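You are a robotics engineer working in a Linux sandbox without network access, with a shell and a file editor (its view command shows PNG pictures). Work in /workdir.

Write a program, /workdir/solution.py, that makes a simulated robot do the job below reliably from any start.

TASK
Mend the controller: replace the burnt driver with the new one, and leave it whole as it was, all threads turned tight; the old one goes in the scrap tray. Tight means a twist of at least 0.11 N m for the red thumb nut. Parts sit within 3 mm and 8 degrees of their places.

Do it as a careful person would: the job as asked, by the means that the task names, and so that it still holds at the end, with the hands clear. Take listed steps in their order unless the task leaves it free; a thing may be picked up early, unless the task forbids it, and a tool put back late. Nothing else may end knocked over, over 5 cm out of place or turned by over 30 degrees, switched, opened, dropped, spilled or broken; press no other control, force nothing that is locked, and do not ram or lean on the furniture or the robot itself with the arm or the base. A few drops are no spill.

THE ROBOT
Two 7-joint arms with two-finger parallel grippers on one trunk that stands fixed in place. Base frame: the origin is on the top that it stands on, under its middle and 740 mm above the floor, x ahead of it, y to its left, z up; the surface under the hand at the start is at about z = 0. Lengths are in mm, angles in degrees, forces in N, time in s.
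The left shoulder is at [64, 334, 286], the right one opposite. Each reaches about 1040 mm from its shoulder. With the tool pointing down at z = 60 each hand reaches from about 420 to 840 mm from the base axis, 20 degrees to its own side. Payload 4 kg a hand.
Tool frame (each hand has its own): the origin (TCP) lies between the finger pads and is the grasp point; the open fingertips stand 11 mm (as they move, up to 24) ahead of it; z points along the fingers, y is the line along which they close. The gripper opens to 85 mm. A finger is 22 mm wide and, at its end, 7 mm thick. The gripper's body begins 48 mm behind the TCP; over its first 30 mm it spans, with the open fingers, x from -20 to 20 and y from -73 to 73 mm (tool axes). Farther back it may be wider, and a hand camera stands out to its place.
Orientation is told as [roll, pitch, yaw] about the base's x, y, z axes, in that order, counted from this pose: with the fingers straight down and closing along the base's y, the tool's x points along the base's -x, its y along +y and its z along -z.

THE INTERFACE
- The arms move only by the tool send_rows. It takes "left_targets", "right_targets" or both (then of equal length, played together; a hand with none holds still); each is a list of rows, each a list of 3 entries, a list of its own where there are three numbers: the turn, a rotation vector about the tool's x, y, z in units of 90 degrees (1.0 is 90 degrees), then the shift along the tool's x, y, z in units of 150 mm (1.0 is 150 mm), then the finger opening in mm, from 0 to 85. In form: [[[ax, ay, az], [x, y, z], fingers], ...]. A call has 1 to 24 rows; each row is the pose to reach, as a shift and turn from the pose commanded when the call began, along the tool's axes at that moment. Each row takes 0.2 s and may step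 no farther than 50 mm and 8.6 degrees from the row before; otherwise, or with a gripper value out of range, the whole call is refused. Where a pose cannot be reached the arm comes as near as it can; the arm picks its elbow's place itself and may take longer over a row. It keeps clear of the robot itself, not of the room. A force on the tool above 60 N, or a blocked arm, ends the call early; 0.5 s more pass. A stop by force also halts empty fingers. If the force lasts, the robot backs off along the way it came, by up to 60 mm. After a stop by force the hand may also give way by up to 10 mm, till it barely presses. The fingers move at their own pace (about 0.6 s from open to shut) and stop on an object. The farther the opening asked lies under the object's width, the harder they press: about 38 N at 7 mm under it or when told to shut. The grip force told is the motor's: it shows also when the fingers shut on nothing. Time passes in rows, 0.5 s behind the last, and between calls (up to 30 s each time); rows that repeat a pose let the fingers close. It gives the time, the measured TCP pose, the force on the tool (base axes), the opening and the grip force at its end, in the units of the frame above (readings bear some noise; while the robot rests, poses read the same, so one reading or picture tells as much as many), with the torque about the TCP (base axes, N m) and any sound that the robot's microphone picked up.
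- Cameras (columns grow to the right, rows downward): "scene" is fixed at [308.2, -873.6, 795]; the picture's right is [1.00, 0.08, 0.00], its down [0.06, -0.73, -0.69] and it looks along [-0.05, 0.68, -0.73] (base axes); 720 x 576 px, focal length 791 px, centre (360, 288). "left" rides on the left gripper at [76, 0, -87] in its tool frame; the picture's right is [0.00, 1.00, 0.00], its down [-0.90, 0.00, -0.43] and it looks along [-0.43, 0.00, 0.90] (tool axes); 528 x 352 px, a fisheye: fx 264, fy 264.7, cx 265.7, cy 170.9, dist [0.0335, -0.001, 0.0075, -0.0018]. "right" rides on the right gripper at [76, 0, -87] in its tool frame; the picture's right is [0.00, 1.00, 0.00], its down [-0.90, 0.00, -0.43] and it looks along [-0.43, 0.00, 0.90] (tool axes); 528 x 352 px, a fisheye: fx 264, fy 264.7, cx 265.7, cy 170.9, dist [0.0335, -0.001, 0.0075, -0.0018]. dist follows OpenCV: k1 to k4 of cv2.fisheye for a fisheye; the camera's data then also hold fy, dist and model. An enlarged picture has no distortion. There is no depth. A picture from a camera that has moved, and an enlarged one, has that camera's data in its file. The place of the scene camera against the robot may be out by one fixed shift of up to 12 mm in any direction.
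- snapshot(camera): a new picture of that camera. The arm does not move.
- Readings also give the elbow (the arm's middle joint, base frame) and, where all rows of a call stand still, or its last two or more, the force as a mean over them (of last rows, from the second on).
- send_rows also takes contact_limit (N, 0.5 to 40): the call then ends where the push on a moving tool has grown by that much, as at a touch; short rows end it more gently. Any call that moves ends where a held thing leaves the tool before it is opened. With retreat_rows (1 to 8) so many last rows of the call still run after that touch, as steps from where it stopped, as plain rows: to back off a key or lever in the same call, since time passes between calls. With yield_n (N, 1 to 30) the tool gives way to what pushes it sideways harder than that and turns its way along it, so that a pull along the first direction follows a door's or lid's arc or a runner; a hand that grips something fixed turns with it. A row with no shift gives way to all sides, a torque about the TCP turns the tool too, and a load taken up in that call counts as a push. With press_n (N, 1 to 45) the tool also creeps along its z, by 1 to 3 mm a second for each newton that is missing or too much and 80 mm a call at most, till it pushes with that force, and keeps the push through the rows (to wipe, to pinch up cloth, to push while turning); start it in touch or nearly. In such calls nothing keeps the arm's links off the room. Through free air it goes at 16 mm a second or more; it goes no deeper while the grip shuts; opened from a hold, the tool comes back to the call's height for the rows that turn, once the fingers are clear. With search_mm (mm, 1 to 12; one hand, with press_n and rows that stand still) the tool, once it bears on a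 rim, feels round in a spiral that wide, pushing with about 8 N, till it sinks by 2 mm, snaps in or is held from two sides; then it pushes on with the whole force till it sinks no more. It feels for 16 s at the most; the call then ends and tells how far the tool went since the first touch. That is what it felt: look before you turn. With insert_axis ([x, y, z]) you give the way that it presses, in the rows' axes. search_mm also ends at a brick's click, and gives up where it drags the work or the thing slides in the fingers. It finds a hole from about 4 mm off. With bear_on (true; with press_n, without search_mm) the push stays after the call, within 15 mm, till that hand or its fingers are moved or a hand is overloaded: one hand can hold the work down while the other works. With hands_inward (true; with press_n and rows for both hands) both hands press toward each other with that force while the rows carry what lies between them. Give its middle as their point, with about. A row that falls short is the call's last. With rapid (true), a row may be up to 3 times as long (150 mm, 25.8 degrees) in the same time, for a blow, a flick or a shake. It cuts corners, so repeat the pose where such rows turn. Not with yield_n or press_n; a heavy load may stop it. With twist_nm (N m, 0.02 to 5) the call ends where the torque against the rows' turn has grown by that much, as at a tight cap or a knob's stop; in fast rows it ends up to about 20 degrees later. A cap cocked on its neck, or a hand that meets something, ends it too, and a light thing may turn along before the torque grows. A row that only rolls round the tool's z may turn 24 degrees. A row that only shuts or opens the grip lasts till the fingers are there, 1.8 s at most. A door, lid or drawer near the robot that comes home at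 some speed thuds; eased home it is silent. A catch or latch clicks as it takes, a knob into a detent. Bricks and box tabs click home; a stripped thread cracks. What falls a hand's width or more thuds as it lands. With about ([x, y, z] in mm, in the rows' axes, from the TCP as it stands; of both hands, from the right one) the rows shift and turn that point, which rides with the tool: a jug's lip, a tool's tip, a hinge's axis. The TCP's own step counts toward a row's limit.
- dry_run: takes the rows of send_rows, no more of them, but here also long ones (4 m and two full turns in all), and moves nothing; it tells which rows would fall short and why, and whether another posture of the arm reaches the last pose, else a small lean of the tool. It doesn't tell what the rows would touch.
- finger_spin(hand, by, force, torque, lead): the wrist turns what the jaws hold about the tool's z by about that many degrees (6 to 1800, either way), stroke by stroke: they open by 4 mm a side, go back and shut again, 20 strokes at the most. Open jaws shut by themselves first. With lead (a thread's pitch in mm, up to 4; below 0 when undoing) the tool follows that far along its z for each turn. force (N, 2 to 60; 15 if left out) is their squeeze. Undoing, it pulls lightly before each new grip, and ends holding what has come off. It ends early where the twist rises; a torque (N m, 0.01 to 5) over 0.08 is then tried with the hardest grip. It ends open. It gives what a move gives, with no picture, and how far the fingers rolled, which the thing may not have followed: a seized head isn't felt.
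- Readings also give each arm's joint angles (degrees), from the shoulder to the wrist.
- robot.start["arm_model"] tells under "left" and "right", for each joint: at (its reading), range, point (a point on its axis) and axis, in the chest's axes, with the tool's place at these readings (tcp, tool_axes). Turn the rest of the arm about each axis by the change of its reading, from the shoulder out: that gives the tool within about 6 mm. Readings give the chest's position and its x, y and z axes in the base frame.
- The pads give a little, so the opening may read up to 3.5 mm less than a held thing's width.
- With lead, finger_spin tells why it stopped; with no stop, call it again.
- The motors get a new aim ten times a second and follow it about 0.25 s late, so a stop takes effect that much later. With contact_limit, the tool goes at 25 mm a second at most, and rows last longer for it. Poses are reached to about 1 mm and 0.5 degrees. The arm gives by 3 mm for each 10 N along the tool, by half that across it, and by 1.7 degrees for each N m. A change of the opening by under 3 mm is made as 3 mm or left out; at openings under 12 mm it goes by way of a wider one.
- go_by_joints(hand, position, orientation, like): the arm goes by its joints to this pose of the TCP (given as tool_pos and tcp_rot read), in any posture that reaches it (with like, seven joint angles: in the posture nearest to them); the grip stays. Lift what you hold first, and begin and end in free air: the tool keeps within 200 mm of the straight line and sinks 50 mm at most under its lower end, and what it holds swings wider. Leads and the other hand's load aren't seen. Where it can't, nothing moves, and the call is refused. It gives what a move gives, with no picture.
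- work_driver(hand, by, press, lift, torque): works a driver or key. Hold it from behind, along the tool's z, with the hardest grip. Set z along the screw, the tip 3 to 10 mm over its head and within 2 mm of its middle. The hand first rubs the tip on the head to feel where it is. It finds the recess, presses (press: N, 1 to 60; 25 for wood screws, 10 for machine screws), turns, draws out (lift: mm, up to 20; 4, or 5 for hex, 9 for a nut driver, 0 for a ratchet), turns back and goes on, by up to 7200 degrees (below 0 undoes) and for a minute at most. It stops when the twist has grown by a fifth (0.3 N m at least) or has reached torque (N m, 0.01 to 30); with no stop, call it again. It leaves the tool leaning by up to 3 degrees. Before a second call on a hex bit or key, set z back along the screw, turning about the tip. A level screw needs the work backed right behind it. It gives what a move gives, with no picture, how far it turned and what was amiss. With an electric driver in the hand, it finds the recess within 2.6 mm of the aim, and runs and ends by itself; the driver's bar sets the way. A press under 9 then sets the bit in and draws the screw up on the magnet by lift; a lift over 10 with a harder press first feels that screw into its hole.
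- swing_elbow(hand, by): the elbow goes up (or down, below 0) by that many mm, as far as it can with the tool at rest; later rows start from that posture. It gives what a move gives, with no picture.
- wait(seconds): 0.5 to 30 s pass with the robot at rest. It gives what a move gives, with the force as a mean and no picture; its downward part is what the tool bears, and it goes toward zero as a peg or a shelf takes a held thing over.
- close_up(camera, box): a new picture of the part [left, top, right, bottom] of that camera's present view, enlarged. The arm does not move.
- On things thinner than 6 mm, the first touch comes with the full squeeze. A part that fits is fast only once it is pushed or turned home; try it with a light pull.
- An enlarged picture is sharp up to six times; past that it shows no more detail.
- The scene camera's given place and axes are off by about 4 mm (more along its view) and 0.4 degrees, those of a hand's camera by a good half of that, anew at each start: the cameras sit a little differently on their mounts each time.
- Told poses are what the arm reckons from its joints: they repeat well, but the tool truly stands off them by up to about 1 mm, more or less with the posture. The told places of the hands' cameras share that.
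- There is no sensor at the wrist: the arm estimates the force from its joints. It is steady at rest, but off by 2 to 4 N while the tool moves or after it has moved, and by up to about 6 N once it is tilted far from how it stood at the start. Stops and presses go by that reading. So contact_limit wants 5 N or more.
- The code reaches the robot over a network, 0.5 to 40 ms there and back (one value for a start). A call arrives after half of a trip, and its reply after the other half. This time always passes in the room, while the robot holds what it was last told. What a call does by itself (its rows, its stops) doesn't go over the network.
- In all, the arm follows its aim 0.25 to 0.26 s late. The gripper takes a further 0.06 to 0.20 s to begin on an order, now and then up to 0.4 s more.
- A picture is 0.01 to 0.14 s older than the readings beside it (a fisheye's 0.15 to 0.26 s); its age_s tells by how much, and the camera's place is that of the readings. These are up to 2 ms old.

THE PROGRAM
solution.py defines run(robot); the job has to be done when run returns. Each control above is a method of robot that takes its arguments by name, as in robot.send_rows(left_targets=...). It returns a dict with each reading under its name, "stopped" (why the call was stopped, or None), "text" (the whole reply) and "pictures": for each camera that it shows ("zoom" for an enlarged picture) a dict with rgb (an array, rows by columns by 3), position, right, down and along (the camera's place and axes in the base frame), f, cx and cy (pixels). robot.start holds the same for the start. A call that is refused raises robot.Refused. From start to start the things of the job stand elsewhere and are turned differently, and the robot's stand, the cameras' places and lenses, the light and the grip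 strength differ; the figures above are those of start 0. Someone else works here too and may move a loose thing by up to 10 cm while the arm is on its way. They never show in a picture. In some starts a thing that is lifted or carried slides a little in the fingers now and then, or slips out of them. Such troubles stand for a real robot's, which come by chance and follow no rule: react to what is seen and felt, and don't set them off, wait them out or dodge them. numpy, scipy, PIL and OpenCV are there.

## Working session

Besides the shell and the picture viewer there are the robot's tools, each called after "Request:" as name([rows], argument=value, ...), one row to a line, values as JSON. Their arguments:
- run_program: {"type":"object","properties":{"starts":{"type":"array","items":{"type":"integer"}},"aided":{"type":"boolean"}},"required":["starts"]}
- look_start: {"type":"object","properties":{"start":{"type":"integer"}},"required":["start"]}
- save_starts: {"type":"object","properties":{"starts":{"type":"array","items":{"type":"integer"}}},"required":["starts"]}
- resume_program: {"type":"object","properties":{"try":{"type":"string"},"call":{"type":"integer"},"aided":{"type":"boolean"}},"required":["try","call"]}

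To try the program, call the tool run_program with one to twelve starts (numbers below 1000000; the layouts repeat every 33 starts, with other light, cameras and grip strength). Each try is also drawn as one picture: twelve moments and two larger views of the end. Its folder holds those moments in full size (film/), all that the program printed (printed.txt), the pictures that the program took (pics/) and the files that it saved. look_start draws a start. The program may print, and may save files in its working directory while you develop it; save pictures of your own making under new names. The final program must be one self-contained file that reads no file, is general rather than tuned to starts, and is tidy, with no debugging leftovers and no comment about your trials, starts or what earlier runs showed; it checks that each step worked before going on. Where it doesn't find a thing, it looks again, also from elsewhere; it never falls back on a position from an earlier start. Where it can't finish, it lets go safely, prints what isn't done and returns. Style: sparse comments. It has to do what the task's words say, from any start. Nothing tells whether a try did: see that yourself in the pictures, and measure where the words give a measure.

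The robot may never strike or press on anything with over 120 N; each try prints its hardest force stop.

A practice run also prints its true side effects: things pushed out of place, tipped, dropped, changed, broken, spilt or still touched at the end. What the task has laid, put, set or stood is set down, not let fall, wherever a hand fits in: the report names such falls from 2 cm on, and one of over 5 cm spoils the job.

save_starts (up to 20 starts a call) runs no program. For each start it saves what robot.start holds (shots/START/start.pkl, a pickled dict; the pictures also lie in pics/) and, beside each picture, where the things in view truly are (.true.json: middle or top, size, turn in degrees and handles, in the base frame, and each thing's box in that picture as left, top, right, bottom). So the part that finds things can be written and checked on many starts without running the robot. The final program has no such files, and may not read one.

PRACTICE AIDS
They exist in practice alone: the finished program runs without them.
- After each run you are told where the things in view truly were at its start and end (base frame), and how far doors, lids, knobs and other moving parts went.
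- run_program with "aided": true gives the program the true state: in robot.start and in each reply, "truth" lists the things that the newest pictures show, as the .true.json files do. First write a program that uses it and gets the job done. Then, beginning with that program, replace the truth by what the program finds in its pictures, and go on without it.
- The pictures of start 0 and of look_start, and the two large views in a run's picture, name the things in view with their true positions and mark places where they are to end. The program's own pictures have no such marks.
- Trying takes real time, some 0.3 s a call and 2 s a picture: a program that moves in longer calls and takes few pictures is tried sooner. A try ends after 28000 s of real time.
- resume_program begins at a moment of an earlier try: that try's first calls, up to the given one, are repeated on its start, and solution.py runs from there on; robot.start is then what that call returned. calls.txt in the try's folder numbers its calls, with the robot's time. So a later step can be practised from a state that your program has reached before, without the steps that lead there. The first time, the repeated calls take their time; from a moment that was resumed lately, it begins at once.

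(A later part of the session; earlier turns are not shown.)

```bash
cd /workdir; ls; ls runs 2>/dev/null | tail -20; wc -l src/*.py
```

```text
bak
dev
pics
runs
shots
solution.py
src
start0
035_start79
035_start80
035_start81
035_start82
035_start83
035_start85
035_start88
035_start90
036_start100
036_start101
036_start102
036_start120
036_start91
036_start92
036_start93
036_start94
036_start95
036_start96
036_start97
036_start98
   100 src/1_basics.py
   259 src/2_views.py
   210 src/3_models.py
   211 src/4_arm.py
   189 src/5_room.py
   125 src/6_sight.py
   342 src/7_hands.py
   162 src/8_rescue.py
   469 src/9_job.py
  2067 total
```

```bash
cd /workdir; cat src/7_hands.py
```

```text
HOVER = 36.0


def place_of(frame):
    return np.array([*frame.p, frame.yaw])


def holding_stances(places, grips):
    """The hand's stances for grips (stances in a thing's frame) on it at places (x, y, z, yaw)."""
    places, grips = np.atleast_2d(places), np.atleast_2d(grips)
    out = grips[:, :1] * heading(places[:, 3]) + grips[:, 1:2] * heading(places[:, 3] + 90) + grips[:, 2:3] * UP
    return np.column_stack([places[:, :3] + out, places[:, 3] + grips[:, 3], 0 * places[:, 3] + grips[:, 4]])


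def turned_places(points, step=15):
    return np.array([(*point, yaw) for point in np.atleast_2d(points) for yaw in range(0, 360, step)])


def is_bump(stopped):
    return bool(stopped) and ("force" in stopped or "blocked" in stopped)


class Hands(Sight):
    """Moves the arms about, picks things up and sets them down."""

    def travel(self, arm, goal, order=None):
        goal = np.array(goal, float)
        order = arm.order if order is None else order
        opening = max(order, arm.read("opening"))
        for _ in range(4):
            target = arm.frame_at(goal)
            if apart(arm.frame, target) < 12 and length(rotvec_of(target.R @ arm.frame.R.T)) < 12:
                stopped = arm.line(target, order=order)
            else:
                stopped = self.follow(arm, self.room.route(arm, goal, opening), order)
            self.check_hold(arm)
            if length(arm.read("wrist_force")) > 18 or is_bump(stopped):
                arm.rise(HOVER)
                break
            arm.raise_elbow(10 if stopped else 22)
            arm.settle(0.3)
            leeway = 3 if goal[2] < TRAVEL_HEIGHT else 12
            if length(arm.frame.p - target.p) < leeway and length(rotvec_of(target.R @ arm.frame.R.T)) < 2:
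                return
        raise Trouble(f"the {arm.side} arm does not get there")

    def follow(self, arm, path, order):
        """Plays a route in pieces, so that the elbow can be raised between them."""
        turning = np.abs(np.diff(arm.polar(np.vstack([arm.stance, path])), axis=0) * (1, 0, 0, 1, 1.5)).max(1).sum()
        pieces = int(max(np.ceil(turning / 70), np.ceil(len(path) / 24)))
        for k, piece in enumerate(np.array_split(path, pieces)):
            if k:
                arm.raise_elbow()
            frames = arm.spaced([arm.frame_at(stance) for stance in piece])
            for first in range(0, len(frames), 24):
                part = frames[first:first + 24]
                high = np.maximum.accumulate([frame.p[2] > TRAVEL_HEIGHT - 5 for frame in part])
                way = [arm.frame] + part
                stopped = arm.send(part, [order if clear else arm.order for clear in high])
                if is_bump(stopped):
                    self.room.note_bump(arm)
                    arm.line(way[max(np.argmin([length(frame.p - arm.frame.p) for frame in way]) - 2, 0)])
                if stopped:
                    return stopped
            arm.settle(0.3)
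        return None

    def rest(self, arm, taken):
        """Puts an arm up where it is clear of these spheres, without passing a wall or the camera's post."""
        now = arm.polar(arm.stance)
        turns = np.arange(-150, 151, 10)
        polars = np.array([now] + [(turn, radius, REST_HEIGHT, np.clip(now[3], -140, 140), 0)
                                   for turn in turns for radius in (260, 350, 440, 530)])
        stances = arm.unpolar(polars)
        hand, links, _ = arm.balls_at(stances, 85)
        room = self.room.clearance(arm, stances, 85, others=True)
        gap = np.minimum(gap_between(links, taken), 100)
        scores = gap_between(hand, taken) + gap + 6 * np.minimum(np.minimum(room, gap), 30)
        scores -= 0.6 * np.abs(polars[:, 0] - now[0]) + 0.1 * np.abs(polars[:, 1] - 350) + 1000 * (room < 0)
        for barred in turns[self.room.clearance(arm, stances[1:], 85).reshape(len(turns), -1).max(1) < 5]:
            scores -= 400 * ((polars[:, 0] - barred) * (now[0] - barred) < 0)
        scores[0] += 45 if now[2] > REST_HEIGHT - 20 else -np.inf
        for _ in range(5):
            try:
                if scores.argmax():
                    self.travel(arm, stances[scores.argmax()])
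                return
            except Trouble:
                scores -= 1000 * (np.abs(polars[:, 0] - polars[scores.argmax(), 0]) < 35)
        raise Trouble(f"the {arm.side} arm cannot get out of the way")

    def move(self, arm, goal, order=None):
        """Travels to a stance, after sending the other arm away from the route and the work."""
        way = arm.unpolar(np.linspace(arm.polar(arm.stance), arm.polar(goal), 10))
        way[:, 2] = np.maximum(way[:, 2], TRAVEL_HEIGHT)
        work = [(*thing.frame.p[:2], z, 90) for thing in self.things if thing.frame for z in (150, 350)]
        self.rest(self.room.partner(arm), np.vstack([*arm.balls_at(way, 85)[2], *work]))
        if not arm.calibrated and not arm.load and arm.frame.p[2] > TRAVEL_HEIGHT - 15:
            self.calibrate(arm)
        self.travel(arm, goal, order)

    def effort(self, arm, stances):
        """About how many seconds it takes to get there."""
        change = np.abs(arm.polar(stances) - arm.polar(arm.stance))
        partner_at_work = self.room.partner(arm).frame.p[2] < REST_HEIGHT - 20
        return change[:, 0] / 30 + change[:, 3] / 25 + length(change[:, 1:3]) / 180 + 6 * partner_at_work

    def scout(self, points):
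        """Takes a hand's camera to where it sees most of these points."""
        points = points[::len(points) // 80 + 1]
        choices = []
        for arm in [arm for arm in self.arms if arm.load] or self.arms:
            stances, shares = self.room.lookouts(arm, points)
            if len(stances):
                crowded = self.room.clearance(arm, stances, 85, others=True) < 10
                scores = shares - 0.012 * self.effort(arm, stances) - 0.25 * crowded * (1 + len(arm.failed))
                choices.append((scores.max(), arm, stances[scores.argmax()]))
        if not choices:
            raise Trouble("no hand can get a view there")
        _, arm, stance = max(choices, key=lambda choice: choice[0])
        self.hover(arm, stance, height=0)
        return self.hand_view(arm)

    def viewpoints(self, arms, point, tours, yaws=()):
        """An arm and the stances of one tour, a list of offsets from the point along the hand's axes."""
        choices = []
        for arm, tour in itertools.product(arms, tours):
            stances = [holding_stances(turned_places(point * (1, 1, 0)), (*xy, TRAVEL_HEIGHT, 0, 0)) for xy in tour]
            room = np.min([self.room.clearance(arm, one, 85, arm.load, lean=5) for one in stances], 0)
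            cost = self.effort(arm, stances[0]) + 15 * sum(map(arm.has_failed, stances))
            cost += np.min([np.abs(wrap(stances[0][:, 3] - yaw)) for yaw in yaws] or [0], 0) / 12
            choices += zip(np.minimum(room, 22) - cost, itertools.repeat(arm), zip(*stances))
        return max(choices, key=lambda choice: choice[0])[1:]

    def locate(self, thing, arm=None):
        """Looks for a thing round its last place, then from elsewhere, then all over the table."""
        room = self.room
        room.seen[:] = False
        if arm and arm.frame.p[2] < TRAVEL_HEIGHT - 5:
            self.travel(arm, np.r_[arm.stance[:2], TRAVEL_HEIGHT, arm.stance[3:]])
        views = ([self.hand_view(arm)] if arm else []) + [self.scene_view()]
        centre = (thing.frame or self.controller.frame or level(200, 0)).p * (1, 1, 0)
        for span in (150, 150, 300, 300, 450, 450, 600, 600) if thing.frame else (350, 350, 450, 450, 600, 600):
            if found := self.spot(thing, views, span + 100 * (not thing.astray) if thing.frame else 750):
                thing.frame = found
                return
            near = length(room.cells - centre) < span
            unseen = [cell for cell in room.cells[near & ~room.seen][::5] if room.on_table(cell, 20)]
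            views = [self.scout(np.vstack(unseen + [room.cells[near][::60]]))]
        raise Trouble(f"the {thing.name} is nowhere to be seen")

    def rate(self, arm, thing, stances, slack=0):
        """The room for working at these stances, coming from above."""
        beside = thing if stances[:, 2].max() < 30 else None
        lifted = np.column_stack([stances[:, :2], np.full(len(stances), TRAVEL_HEIGHT), stances[:, 3:]])
        low = self.room.clearance(arm, stances, thing.opening, thing, lean=2.5, beside=beside, slack=slack)
        high = self.room.clearance(arm, lifted, thing.opening, thing, slack=slack)
        return np.minimum(low, high) - 30 * arm.has_failed(stances)

    def grips(self, thing, pitches=(0,), yaws=None):
        x, y, z = thing.handle
        return np.array([(x, y, z + 0.13 * abs(pitch), yaw, pitch)
                         for yaw in yaws or thing.grip_yaws for pitch in pitches])

    def onward(self, arm, thing, grips, goals):
        """For each grip, the most room that it leaves at any of the goals for this arm."""
        if goals is None:
            return np.full(len(grips), np.inf)
        if arm not in goals:
            return np.full(len(grips), -np.inf)
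        return np.array([self.rate(arm, thing, holding_stances(goals[arm], grip)).max() for grip in grips])

    def choose_grip(self, thing, goals):
        """An arm and a grip for the thing, and whether they also serve at its goal."""
        loose = thing.frame.p[2] < 8
        yaws = range(0, 360, 90) if loose and isinstance(thing, Driver) else None
        leaning = self.grips(thing, range(-24, 25, 3) if loose else range(-6, 7, 2), yaws)
        for grips, ends, slack in ((self.grips(thing), goals, 0), *((leaning, None, slack) for slack in (0, 7, 15))):
            stances = holding_stances(place_of(thing.frame), grips)
            choices = []
            for arm in self.arms:
                room = np.minimum(self.rate(arm, thing, stances, slack), self.onward(arm, thing, grips, ends))
                scores = np.minimum(room, 18) - self.effort(arm, stances) - 0.8 * np.abs(grips[:, 4])
                choices += [(score, arm, grip) for score, grip, gap in zip(scores, grips, room) if gap > 0]
            if choices:
                return *max(choices, key=lambda choice: choice[0])[1:], ends is goals
        raise Trouble(f"neither hand can get at the {thing.name}")

    def hover(self, arm, stance, order=None, height=HOVER):
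        try:
            self.move(arm, stance + (0, 0, height, 0, 0), order)
        except Trouble:
            arm.failed.append(stance)
            raise

    def approach(self, thing, choose):
        """Brings an open hand over the thing, until it is seen to be right under it."""
        for _ in range(7):
            arm, grip, *more = choose()
            expected, stance = thing.frame, holding_stances(place_of(thing.frame), grip)[0]
            self.hover(arm, stance, thing.opening)
            if not self.measure(thing, arm):
                self.find_again(thing, arm)
                if apart(thing.frame, expected) < 12:
                    arm.failed.append(stance)
                    if not thing.fitted:
                        thing.astray = True
                        break
            elif apart(thing.frame, expected) < 6 and abs(wrap(thing.frame.yaw - expected.yaw)) < 8:
                return arm, grip, *more
        raise Trouble(f"the {thing.name} cannot be made out")

    def find_again(self, thing, arm):
        sought, before = self.controller if thing.fitted else thing, self.controller.frame
        self.locate(sought, arm)
        self.carry_fitted(self.controller.frame @ before.inverse())

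    def carry_fitted(self, motion):
        """What sits on the controller moves with it."""
        for thing in self.things:
            if thing.fitted:
                thing.frame = motion @ thing.frame

    def descend(self, arm, thing, stance, start):
        target = arm.frame_at(stance)
        stopped = arm.line(target.shifted(start * UP)) or arm.line(target, 4, contact_limit=9)
        if arm.frame.p[2] > target.p[2] + 2:
            arm.failed.append(stance)
            arm.rise(HOVER)
            raise Trouble(f"the fingers {'met something at' if stopped else 'do not reach'} the {thing.name}")

    def go_down_to(self, arm, thing, grip):
        self.descend(arm, thing, holding_stances(place_of(thing.frame), grip)[0], thing.size[2] - grip[2] + 9)

    def grasp(self, arm, thing, squeeze=None):
        opening = arm.order
        arm.fingers(thing.squeeze if squeeze is None else squeeze)
        if not arm.grips(thing):
            arm.fingers(opening)
            arm.rise(HOVER)
            raise Trouble(f"the fingers missed the {thing.name}")
        arm.load, thing.held = thing, arm.frame.inverse() @ thing.frame
        if thing is not self.burnt and not thing.astray:
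            self.measure_held(arm, resting_at=thing.frame.p[2])

    def check_hold(self, arm):
        thing = arm.load
        if thing and not arm.grips(thing):
            fallen = arm.frame @ thing.held
            thing.frame, thing.held, thing.astray, arm.load = level(*fallen.p[:2], 0, fallen.yaw), None, True, None
            raise Trouble(f"the {thing.name} slipped out")

    def fetch(self, thing, goals):
        """Gets the thing into a hand that can take it to one of the goals, by way of the table if need be."""
        for _ in range(4):
            arm, grip, serves = self.approach(thing, lambda: self.choose_grip(thing, goals))
            self.go_down_to(arm, thing, grip)
            self.grasp(arm, thing)
            self.lift(arm)
            if serves:
                return arm
            self.put_aside(arm, self.takers(thing, goals))
        raise Trouble(f"the {thing.name} cannot be brought to its place")

    def lift(self, arm):
        """Raises a load that sits on something, or that has fallen and so should be light."""
        thing = arm.load
        if thing.astray or thing.frame.p[2] > 8:
            if arm.rise(24, 3, contact_limit=9 if thing.astray else 30) and arm.grips(thing):
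                self.let_go(arm, thing.frame)
                raise Trouble(f"the {thing.name} does not come loose")
        self.check_hold(arm)

    def bare_places(self, arm, thing):
        """Places (x, y, z, yaw) in the arm's reach where the thing can stand, and how inconvenient each is."""
        points = self.room.cells[::3, ::3].reshape(-1, 3)
        points = points[(self.room.bareness(points, thing) > 40) & (np.abs(arm.radius(points) - 475) < 260)]
        points = points[np.argsort(length(points - self.controller.frame.p))]
        places = turned_places(np.vstack([points[:300], points[300::4]]), 20).reshape(-1, 4)
        spare = np.min([self.room.bareness(places[:, :3] + x * heading(places[:, 3]), thing) - radius
                        for x, radius in thing.footprint], 0)
        if not (spare > 0).any():
            raise Trouble(f"there is no room for the {thing.name}")
        cost = length(places[:, :3] - self.controller.frame.p) / 15 - np.minimum(spare, 20) / 2.5
        for foot in (0, *(one.shoulder[:2] for one in self.arms)):
            cost += 10 * ramp(length(places[:, :2] - foot), 240, 140)
        return places[spare > 0], cost[spare > 0]

    def takers(self, thing, goals):
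        """The arms and grips with which the thing can be taken on to the goals."""
        grips = self.grips(thing)
        return [(arm, [grip]) for arm in self.arms
                for grip in grips[self.onward(arm, thing, grips, goals) > 0][::len(grips) // 4 or 1]]

    def put_aside(self, arm, takers=None):
        """Sets the load down on bare table; with takers, where one of them has room for all its grips."""
        thing = arm.load
        self.scene_view()
        places, cost = self.bare_places(arm, thing)
        stances = holding_stances(places, stance_of(thing.held.inverse()))
        room = self.rate(arm, thing, stances)
        if takers is not None:
            rooms = [np.min([self.rate(taker, thing, holding_stances(places, grip)) for grip in grips], 0)
                     for taker, grips in takers]
            room = np.minimum(room, np.max(rooms or [0 * room], 0))
        if room.max() <= 0:
            raise Trouble(f"there is no room for the {thing.name}")
        best = np.where(room > 0, np.minimum(room, 20) - cost - self.effort(arm, stances), -np.inf).argmax()
        self.set_down(arm, level(*places[best]))

    def holding_at(self, arm, frame):
        """The hand's stance that puts its load at this frame."""
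        return stance_of(frame @ arm.load.held.inverse())

    def lower(self, arm, frame, start=12.0, force=6.0, beyond=4.0, step=1.5):
        """Eases the load down to a frame until it bears; gives how far above that it stopped."""
        target = arm.frame_at(self.holding_at(arm, frame))
        arm.line(target.shifted(start * UP))
        self.check_hold(arm)
        arm.line(target.shifted(-beyond * UP), step, contact_limit=force)
        self.check_hold(arm)
        return arm.measured().p[2] - target.p[2]

    def rest_on(self, arm, frame):
        stance = self.holding_at(arm, frame)
        self.hover(arm, stance, height=16)
        sag = arm.load.size[2] - arm.load.handle[2]
        if not -6 < self.lower(arm, frame, beyond=10) < sag + 6:
            arm.failed.append(stance)
            arm.rise(HOVER)
            raise Trouble(f"the {arm.load.name} finds no footing there")

    def set_down(self, arm, frame):
        self.rest_on(arm, frame)
        self.let_go(arm, frame)

    def let_go(self, arm, frame):
        thing = arm.load
        arm.fingers(max(thing.opening, arm.read("opening") + 12))
        thing.frame, thing.held, arm.load = frame, None, None
        arm.rise(HOVER, 18)
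        arm.settle()
```

```bash
cd /workdir; cat src/9_job.py
```

```text
STROKE_ROW = 22.5
STROKE_OPENING, TIGHTENING_GRIP = 29, 12
AIMS = np.array([(0, 0), (0, 0), (1, 0), (-1, 0), (0, 1), (0, -1)])


class Job(Rescue):
    """The steps of the repair. Each looks at how things stand, so it can be tried again."""

    def __init__(self, robot):
        super().__init__(robot)
        self.socket_x = self.hood_yaw = None
        self.slid = np.zeros(3)

    def survey(self):
        for arm in self.arms:
            arm.line(arm.frame_at(np.r_[arm.stance[:2], max(arm.stance[2], REST_HEIGHT), arm.stance[3], 0]))
            arm.settle()
        room, controller, scene = self.room, self.controller, self.scene_view()
        views = [self.hand_view(arm) for arm in self.arms] + [scene]
        self.find_leaflet(views)
        self.find(controller, views)
        views.insert(0, self.scout(controller.frame(lattice((-110, 0, 110), (-110, 0, 110), 0))))
        self.align_scene(scene, views[0])
        self.measure_leaflet(views)
        room.map_anew(views)
        self.find(self.tray, views)
        self.find(self.spare, views)
        self.hood_yaw = controller.frame.yaw
        self.hood.frame = self.hood_seat()
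        for nut in self.nuts:
            nut.frame = self.nut_seat(nut)

    def find(self, thing, views):
        thing.frame = self.spot(thing, views, 750) or self.spot(thing, views[-1:], 750)
        if thing.frame is None:
            self.locate(thing)

    def find_leaflet(self, views):
        """A view from behind speaks against the leaflet, so each view is also tried alone."""
        room = self.room
        for _ in range(4):
            for some in [views] + [[view] for view in views]:
                leaflet, score = match(some, LEAFLET_PATTERN, (150, 0, 0), 700, range(0, 360, 4), 8)
                if score > 0.4:
                    room.leaflet = leaflet
                    return room.map_anew(views)
            views.insert(0, self.scout(room.cells[~room.table & (length(room.cells - (150, 0, 0)) < 450)]))
        raise Trouble("the leaflet is nowhere to be seen")

    def measure_leaflet(self, views):
        room, yaws = self.room, self.room.leaflet.yaw + np.arange(-4, 5, 2)
        for _ in range(3):
            leaflet, score = match(views[:1], LEAFLET_PATTERN, room.leaflet.p, 60, yaws)
            if score > 0.4:
                break
            views.insert(0, self.scout(room.leaflet(on_leaflet(lattice((-180, -60, 60, 180), (-150, 20, 120))))))
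        else:
            leaflet, _ = match(views, LEAFLET_PATTERN, room.leaflet.p, 60, yaws)
        room.leaflet, room.lowest = leaflet, -np.inf

    def align_scene(self, scene, view):
        """A hand's camera is better placed than the scene's, and tells how far that one is out across its view."""
        near, far = (self.spot(self.controller, [one], 70) for one in (view, scene))
        self.controller.frame = near or self.controller.frame
        if near and far:
            ray, shift = near.p - scene.camera.p, near.p - far.p
            shift -= ray * (ray @ shift) / (ray @ ray)
            if length(shift) < 25:
                self.scene_shift += shift
                scene.camera = scene.camera.shifted(shift)

    def hood_seat(self):
        """The hood goes back the way round that it came off."""
        frame = self.controller.frame
        return level(*frame.p[:2], HOOD_SEAT, self.hood_yaw + wrap(frame.yaw - self.hood_yaw, 180))

    def nut_seat(self, nut):
        return self.hood_seat() @ level(nut.stud_x, 0, NUT_SEAT - HOOD_SEAT)

    def socket(self):
        return self.controller.frame @ level(self.socket_x, 0, DRIVER_SEAT)

    def stroke_room(self, arm, nut, seat):
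        """The middle yaw and the half angle of the longest stroke that the arm can make, and its worth."""
        toward = bearing(seat.p - arm.shoulder) + 180
        for half in (67.5, 45, 33, 22.5):
            swept = np.linspace(-half, half, 9)
            yaws = toward + np.arange(half - 150, 151 - half, 10)
            places = lattice(*seat.p, np.add.outer(yaws, swept).ravel())
            stances, swings = holding_stances(places, (*nut.handle, 0, 0)), np.tile(0.8 * np.abs(swept) + 10, len(yaws))
            room = self.room.clearance(arm, stances, STROKE_OPENING, lean=2.5, swing=swings).reshape(-1, 9).min(1)
            room = np.minimum(room, self.rate(arm, nut, stances[4::9]))
            scores = np.minimum(room, 18) - np.abs(yaws - toward) / 20 - 100 * (room < 2)
            if scores.max() > -50:
                return yaws[scores.argmax()], half, half / 3 + scores.max()
        return toward, 0, -np.inf

    def choose_stroke(self, nut, seat):
        choices = []
        for arm in self.arms:
            yaw, half, worth = self.stroke_room(arm, nut, seat)
            grip = np.array([*nut.handle, yaw - seat.yaw, 0])
            cramped = 8 * ramp(length(seat.p[:2] - arm.shoulder[:2]), 330, 230)
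            effort = self.effort(arm, holding_stances(place_of(seat), grip))[0]
            choices.append((worth - cramped - effort / 2, arm, grip, half))
        worth, *choice = max(choices, key=lambda choice: choice[0])
        if np.isinf(worth):
            raise Trouble("neither hand has room to turn a thumb nut")
        return choice

    def stroke(self, arm, axis, half, rise, squeeze, **options):
        """Lets go of a nut, turns back, grips it and turns it from -half to half while it rises."""
        def sweep_to(begin, end, z_begin, z_end):
            n = int(max(np.ceil(abs(end - begin) / STROKE_ROW - 0.05), 1))
            steps = np.linspace((z_begin, begin), (z_end, end), n + 1)[1:]
            return [axis @ level(0, 0, z, turn) for z, turn in steps]

        now = axis.inverse() @ arm.frame
        axis = arm.frame @ level(0, 0, -now.p[2], -now.yaw)
        back = sweep_to(now.yaw, -half, now.p[2], 0)
        forth = sweep_to(-half, half, 0, rise)
        frames = [arm.frame] + back + [back[-1]] * 2
        orders = [STROKE_OPENING] * (len(frames) - 1) + [squeeze]
        if options:
            return arm.send(frames, orders) or arm.send(forth, **options)
        return arm.send(frames + forth, orders + [squeeze] * len(forth))

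    def centred(self, arm, nut, axis):
        """Opens the fingers and gives the axis for the next strokes, where the nut is seen to be."""
        # After letting go, the arm springs back to its aim only once it moves.
        arm.send([arm.frame, arm.frame.shifted(UP), arm.frame], [STROKE_OPENING] * 3)
        arm.settle(0.3)
        nut.frame = level(*axis.p[:2], nut.frame.p[2], nut.frame.yaw)
        if not self.measure(nut, arm, doubt=6) or apart(nut.frame, axis) > 6:
            arm.rise(HOVER)
            raise Trouble("a thumb nut is no longer between the fingers")
        axis = Frame(nut.frame(nut.handle), axis.R)
        arm.line(axis @ level(0, 0, 0, (axis.inverse() @ arm.frame).yaw))
        return axis

    def holds_fast(self, arm, nut, force):
        """Tries to lift a gripped nut; tells whether its thread keeps it down."""
        height = arm.frame.p[2]
        return arm.rise(12, 1.5, contact_limit=force) and arm.grips(nut) and arm.frame.p[2] < height + 4

    def unscrew(self, nut):
        if not nut.fitted:
            return
        self.make_room()
        nut.frame = level(*self.nut_seat(nut).p[:2], nut.frame.p[2])
        arm, grip, half = self.approach(nut, lambda: self.choose_stroke(nut, nut.frame))
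        self.go_down_to(arm, nut, grip)
        axis, height, turns = arm.frame, nut.frame.p[2] - NUT_SEAT, half / 180
        for count in range(1, int(13 / turns)):
            rise = np.clip(THREAD_LENGTH + 0.3 - height, 0, THREAD_PITCH * turns)
            self.stroke(arm, axis, half, rise, TIGHTENING_GRIP if count < 3 else nut.squeeze)
            height += THREAD_PITCH * turns
            axis, nut.frame = axis.shifted(rise * UP), nut.frame.shifted(rise * UP)
            if height > THREAD_LENGTH + 0.3 and arm.grips(nut):
                gripped = arm.frame
                if not arm.rise(12, 1.5, contact_limit=7) and arm.grips(nut):
                    arm.load, nut.held = nut, Frame(-np.array(nut.handle))
                    return self.put_aside(arm)
                arm.fingers(STROKE_OPENING)
                arm.line(gripped)
            if count * turns % 1.5 < turns or not arm.grips(nut):
                axis = self.centred(arm, nut, axis)
        arm.fingers(nut.opening)
        raise Trouble("a thumb nut does not come off")

    def grip_hood(self):
        hood = self.hood
        hood.frame = self.hood_seat()
        arm, grip, _ = self.approach(hood, lambda: self.choose_grip(hood, None))
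        self.controller.frame = hood.frame.shifted(-HOOD_SEAT * UP)
        self.go_down_to(arm, hood, grip)
        self.grasp(arm, hood)
        return arm

    def slide(self, shift):
        """Draws the controller over the table by its hood."""
        arm = self.grip_hood()
        start = arm.frame
        arm.line(start.shifted(shift), 4, contact_limit=25)
        motion = level(*(arm.frame.p - start.p)[:2])
        self.let_go(arm, self.hood.frame)
        self.carry_fitted(motion)
        self.controller.frame, self.slid = motion @ self.controller.frame, self.slid + motion.p

    def make_room(self):
        """Slides the controller a little if it stands where a nut cannot be turned."""
        def worth(shift):
            return min(max(self.stroke_room(arm, nut, self.nut_seat(nut).shifted(shift))[2] for arm in self.arms)
                       for nut in self.nuts) - length(shift) / 2

        if np.isinf(worth(0 * UP)):
            outline = self.controller.frame(lattice(np.linspace(-78, 78, 5), (-42, 0, 42), 0))
            shifts = [far * heading(angle) for far in (35, 50, 70) for angle in range(0, 360, 30)]
            shifts = [shift for shift in shifts if self.room.bareness(outline + shift, self.controller).min() > 8]
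            if shifts:
                self.slide(max(shifts, key=worth))

    def slide_back(self):
        if length(self.slid) > 20:
            self.slide(-self.slid * (1 - 12 / length(self.slid)))

    def take_off_hood(self):
        self.controller.pattern = HOODED_PATTERN
        if self.hood.fitted:
            arm = self.grip_hood()
            self.lift(arm)
            self.put_aside(arm)
        self.controller.pattern = OPEN_PATTERN

    def look_at_controller(self, arms, tours, yaws=()):
        for _ in range(5):
            arm, (stance,) = self.viewpoints(arms, self.controller.frame.p, tours, yaws)
            self.move(arm, stance, None if arm.load else 85)
            # Only the open controller shows which way round it stands.
            if self.measure(self.controller, arm, either_way=self.socket_x is None):
                return arm
            arm.failed.append(stance)
            self.locate(self.controller, arm)
        raise Trouble("the controller cannot be made out")

    def find_burnt(self):
        arm = self.look_at_controller(self.arms, [[(45, 0)]])
        sinks = [self.controller.frame(lattice(x + np.linspace(-6, 6, 9), (-2, 2.5, 7), 40)) for x in SOCKETS_X]
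        view = arm.picture(np.vstack(sinks), border=30)
        purple = np.array([votes([view], "purple", sink).mean() for sink in sinks])
        if np.sort(purple)[1] - purple.min() < 0.5:
            raise Trouble("no driver looks burnt")
        self.socket_x = SOCKETS_X[purple.argmin()]

    def tray_goals(self):
        return dict.fromkeys(self.arms, turned_places(self.tray.frame(lattice((-20, 0, 20), 0, 4)), 30))

    def pull_burnt(self):
        burnt, controller = self.burnt, self.controller
        for _ in range(5):
            burnt.frame = self.socket()
            arm, grip, _ = self.choose_grip(burnt, self.tray_goals())
            self.hover(arm, holding_stances(place_of(burnt.frame), grip)[0], burnt.opening)
            if not self.measure(controller, arm, doubt=-15):
                self.locate(controller, arm)
            elif apart(self.socket(), burnt.frame) < 6:
                burnt.frame = self.socket()
                self.go_down_to(arm, burnt, grip)
                self.grasp(arm, burnt)
                self.lift(arm)
                controller.filled.remove(self.socket_x)
                return arm
        raise Trouble("the controller cannot be made out")

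    def take_burnt(self):
        if self.socket_x in self.controller.filled:
            return self.pull_burnt()
        if self.burnt.astray:
            self.seek(self.burnt)
            return self.pick_fallen(self.burnt, self.tray_goals())
        return self.fetch(self.burnt, self.tray_goals())

    def scrap_burnt(self):
        burnt, arm = self.burnt, self.take_burnt()
        for _ in range(6):
            places = self.tray_goals()[arm]
            stances = holding_stances(places, stance_of(burnt.held.inverse()))
            room = self.rate(arm, burnt, stances)
            if room.max() <= 0:
                self.put_aside(arm, self.takers(burnt, self.tray_goals()))
                arm = self.take_burnt()
                continue
            best = (np.minimum(room, 15) - self.effort(arm, stances) - 100 * (room <= 0)).argmax()
            self.hover(arm, stances[best], height=TRAVEL_HEIGHT - stances[best, 2])
            expected = self.tray.frame
            self.locate(self.tray, arm)
            if apart(self.tray.frame, expected) < 10:
                return self.set_down(arm, level(*places[best]).shifted(self.tray.frame.p - expected.p))
        raise Trouble("the scrap tray cannot be reached")

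    def bring_over(self, arm, stance, height, doubt):
        """Carries the load over its place on the controller, following that if it has moved."""
        for _ in range(5):
            expected = stance()
            self.hover(arm, expected, height=height)
            if not self.measure(self.controller, arm, doubt):
                self.find_again(self.controller, arm)
            elif length(stance()[:2] - expected[:2]) < 6:
                return self.measure_held(arm)
        raise Trouble("the controller cannot be made out")

    def touch_socket(self, arm, aim):
        """Sets the driver's pins on the socket, until one picture shows both in line."""
        for start in (7, 2, 2, 2):
            if self.lower(arm, self.socket() @ level(*aim, PIN_LENGTH), start, force=5, beyond=8) < -4:
                return
            self.measure_both(arm, self.socket()(lattice((-34, 34), (-24, 42), 0)), DRIVER_SEAT + PIN_LENGTH)
            if np.abs((self.socket().inverse() @ arm.frame @ self.spare.held).p[:2] - aim).max() < 0.45:
                return

    def fit_spare(self):
        spare, controller = self.spare, self.controller
        arm = self.fetch(spare, dict.fromkeys(self.arms, place_of(self.socket())))
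        self.bring_over(arm, lambda: self.holding_at(arm, self.socket()), 50, -15)
        arm.line(arm.frame_at(self.holding_at(arm, self.socket())).shifted(26 * UP))
        arm.rise(-13, 5, contact_limit=8)
        for count, aim in enumerate(AIMS * 0.8):
            self.touch_socket(arm, aim)
            arm.rise(-33, 1.5, contact_limit=34 if count else 29)
            self.check_hold(arm)
            if "snap" in arm.reply["text"]:
                break
            arm.rise(3)
        else:
            arm.rise(30)
            raise Trouble("the new driver does not go in")
        controller.filled.append(self.socket_x)
        self.let_go(arm, self.socket())
        self.measure(controller, arm, doubt=-15)

    def put_on_hood(self):
        hood = self.hood
        arm = self.fetch(hood, dict.fromkeys(self.arms, place_of(self.hood_seat())))
        known = self.controller.frame
        self.look_at_controller([arm], [[(35, -115)], [(35, 115)]], [self.holding_at(arm, self.hood_seat())[3]])
        if apart(known, self.controller.frame) < 9 and abs(wrap(known.yaw - self.controller.frame.yaw)) < 3:
            self.controller.frame = known
        self.hover(arm, self.holding_at(arm, self.hood_seat()), height=60)
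        self.measure_both(arm, (arm.frame @ hood.held)(hood.box(10)))
        short = self.lower(arm, self.hood_seat().shifted(18 * UP), start=38, force=7, beyond=0, step=5)
        for aim in AIMS * 1.5 if short < 3 else ():
            self.measure_both(arm, (arm.frame @ hood.held)(hood.box(15)))
            if self.lower(arm, self.hood_seat() @ level(*aim), start=17, force=8) < 2.5:
                self.controller.pattern = HOODED_PATTERN
                return self.let_go(arm, self.hood_seat())
            arm.line(arm.frame.shifted((HOOD_SEAT + 18 - (arm.frame @ hood.held).p[2]) * UP))
        arm.rise(50)
        raise Trouble("the hood does not go on")

    def start_nut(self, arm, nut):
        """Turns a nut onto its stud under a light push, and keeps hold of it until it stands a light pull."""
        def stance():
            seat = self.nut_seat(nut)
            return np.r_[seat(nut.handle), self.stroke_room(arm, nut, seat)[0], 0]

        for aim in AIMS * 1.5:
            self.bring_over(arm, stance, 30, 0)
            nut.held = Frame(nut.held.p)
            start = level(*self.find_stud(arm, self.nut_seat(nut)) + (*aim, THREAD_LENGTH), arm.stance[3])
            self.lower(arm, start, start=9, force=5)
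            for stir, turns in ((0, range(7, 29, 7)), (1.2, range(3, 43, 3))):
                stirred = [stir * heading(10 * turn) * (turn < turns[-1]) for turn in turns]
                arm.send([arm.frame @ level(*shift, -turn) for shift, turn in zip(stirred, turns)], press_n=5)
                self.check_hold(arm)
                if (arm.frame @ nut.held).p[2] < start.p[2] + 1:
                    break
            if self.holds_fast(arm, nut, 5):
                nut.frame, nut.held, arm.load = start, None, None
                return
        raise Trouble("a thumb nut does not go over its stud")

    def screw_on(self, nut):
        self.make_room()
        if not nut.fitted:
            arm = self.choose_stroke(nut, self.nut_seat(nut))[0]
            self.fetch(nut, {arm: turned_places(self.nut_seat(nut).p)})
            self.start_nut(arm, nut)
        else:
            arm, grip, _ = self.approach(nut, lambda: self.choose_stroke(nut, nut.frame))
            self.go_down_to(arm, nut, grip)
        yaw, half, _ = self.stroke_room(arm, nut, nut.frame)
        axis = self.centred(arm, nut, arm.frame_at(np.r_[nut.frame(nut.handle), yaw, 0]))
        turns, stops = max(half, STROKE_ROW) / 180, 0
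        for count in range(1, int(9 / turns)):
            rise = -np.clip(nut.frame.p[2] - NUT_SEAT, 0, THREAD_PITCH * turns)
            stops = stops + 1 if self.stroke(arm, axis, -180 * turns, rise, TIGHTENING_GRIP, twist_nm=0.25) else 0
            if stops < 2:
                axis, nut.frame = axis.shifted(rise * UP), nut.frame.shifted(rise * UP)
            if count * turns % 1.5 < turns or stops or not arm.grips(nut):
                axis = self.centred(arm, nut, axis)
            if stops >= 2 and nut.frame.p[2] < NUT_SEAT + 1.2 and self.nip_up(arm, nut, axis):
                arm.fingers(nut.opening)
                return arm.rise(HOVER)
            if stops >= 5:
                break
        arm.fingers(nut.opening)
        arm.rise(HOVER)
        self.unscrew(nut)
        raise Trouble("a thumb nut does not run down its thread")

    def nip_up(self, arm, nut, axis):
        """Twists a seated nut until the fingers slip, and lets go without easing back; tells whether it is tight."""
        begin = axis @ level(0, 0, 0, STROKE_ROW)
        arm.send(arm.spaced([begin, begin @ level(0, 0, 0, -8)]))
        idle = arm.read("wrist_torque")[2]
        arm.fingers(TIGHTENING_GRIP)
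        twists = []
        for _ in range(5):
            arm.send([arm.frame @ level(0, 0, 0, -turn) for turn in (3.5, 7)])
            twists.append(arm.read("wrist_torque")[2] - idle)
        tight = arm.grips(nut) and sorted(twists)[-2] > TIGHT
        arm.fingers(STROKE_OPENING)
        return tight

    def withdraw(self):
        work = np.array([(*thing.frame.p, 90) for thing in self.things if thing.frame] or [(0, 0, 0, 0)])
        for arm in sorted(self.arms, key=lambda arm: arm.frame.p[2]):
            self.rest(arm, work)

    def steps(self):
        first, second = self.nuts
        return [("find the parts", self.survey),
                ("take off the first thumb nut", lambda: self.unscrew(first)),
                ("take off the second thumb nut", lambda: self.unscrew(second)),
                ("take off the hood", self.take_off_hood),
                ("find the burnt driver", self.find_burnt),
                ("put the burnt driver in the scrap tray", self.scrap_burnt),
                ("fit the new driver", self.fit_spare),
                ("put the hood back", self.put_on_hood),
                ("tighten the second thumb nut", lambda: self.screw_on(second)),
                ("tighten the first thumb nut", lambda: self.screw_on(first)),
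                ("slide the controller back", self.slide_back),
                ("take the hands away", self.withdraw)]

    def tidy_up(self):
        """After trouble: sets down what is held and picks up what has fallen."""
        for arm in self.arms:
            self.check_hold(arm)
            if arm.load:
                self.put_aside(arm)
        for thing in self.things:
            if thing.astray and thing is not self.burnt:
                self.retrieve(thing)

    def attempt(self, name, step):
        for arm in self.arms:
            arm.failed = []
        for _ in range(6):
            try:
                self.tidy_up()
                step()
                return True
            except Exception as trouble:
                print(f"{name}: {trouble}")
        return False

    def give_up(self):
        """Eases any load down where it is, lets go and takes the hands away."""
        try:
            for arm in self.arms:
                if arm.load:
                    while arm.frame.p[2] > 5 and not arm.rise(-min(arm.frame.p[2] - 4, 70), 3, contact_limit=8):
                        pass
                    self.let_go(arm, arm.frame @ arm.load.held)
                elif arm.read("finger_force") > 5:
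                    arm.fingers(min(arm.read("opening") + 12, 85))
            self.withdraw()
        except Exception as trouble:
            print(f"letting go: {trouble}")


def run(robot):
    job = Job(robot)
    steps = job.steps()
    while steps and job.attempt(*steps[0]):
        steps.pop(0)
    if steps:
        job.give_up()
    print("Not done: " + "; ".join(name for name, _ in steps) if steps else "The controller is mended.")
```

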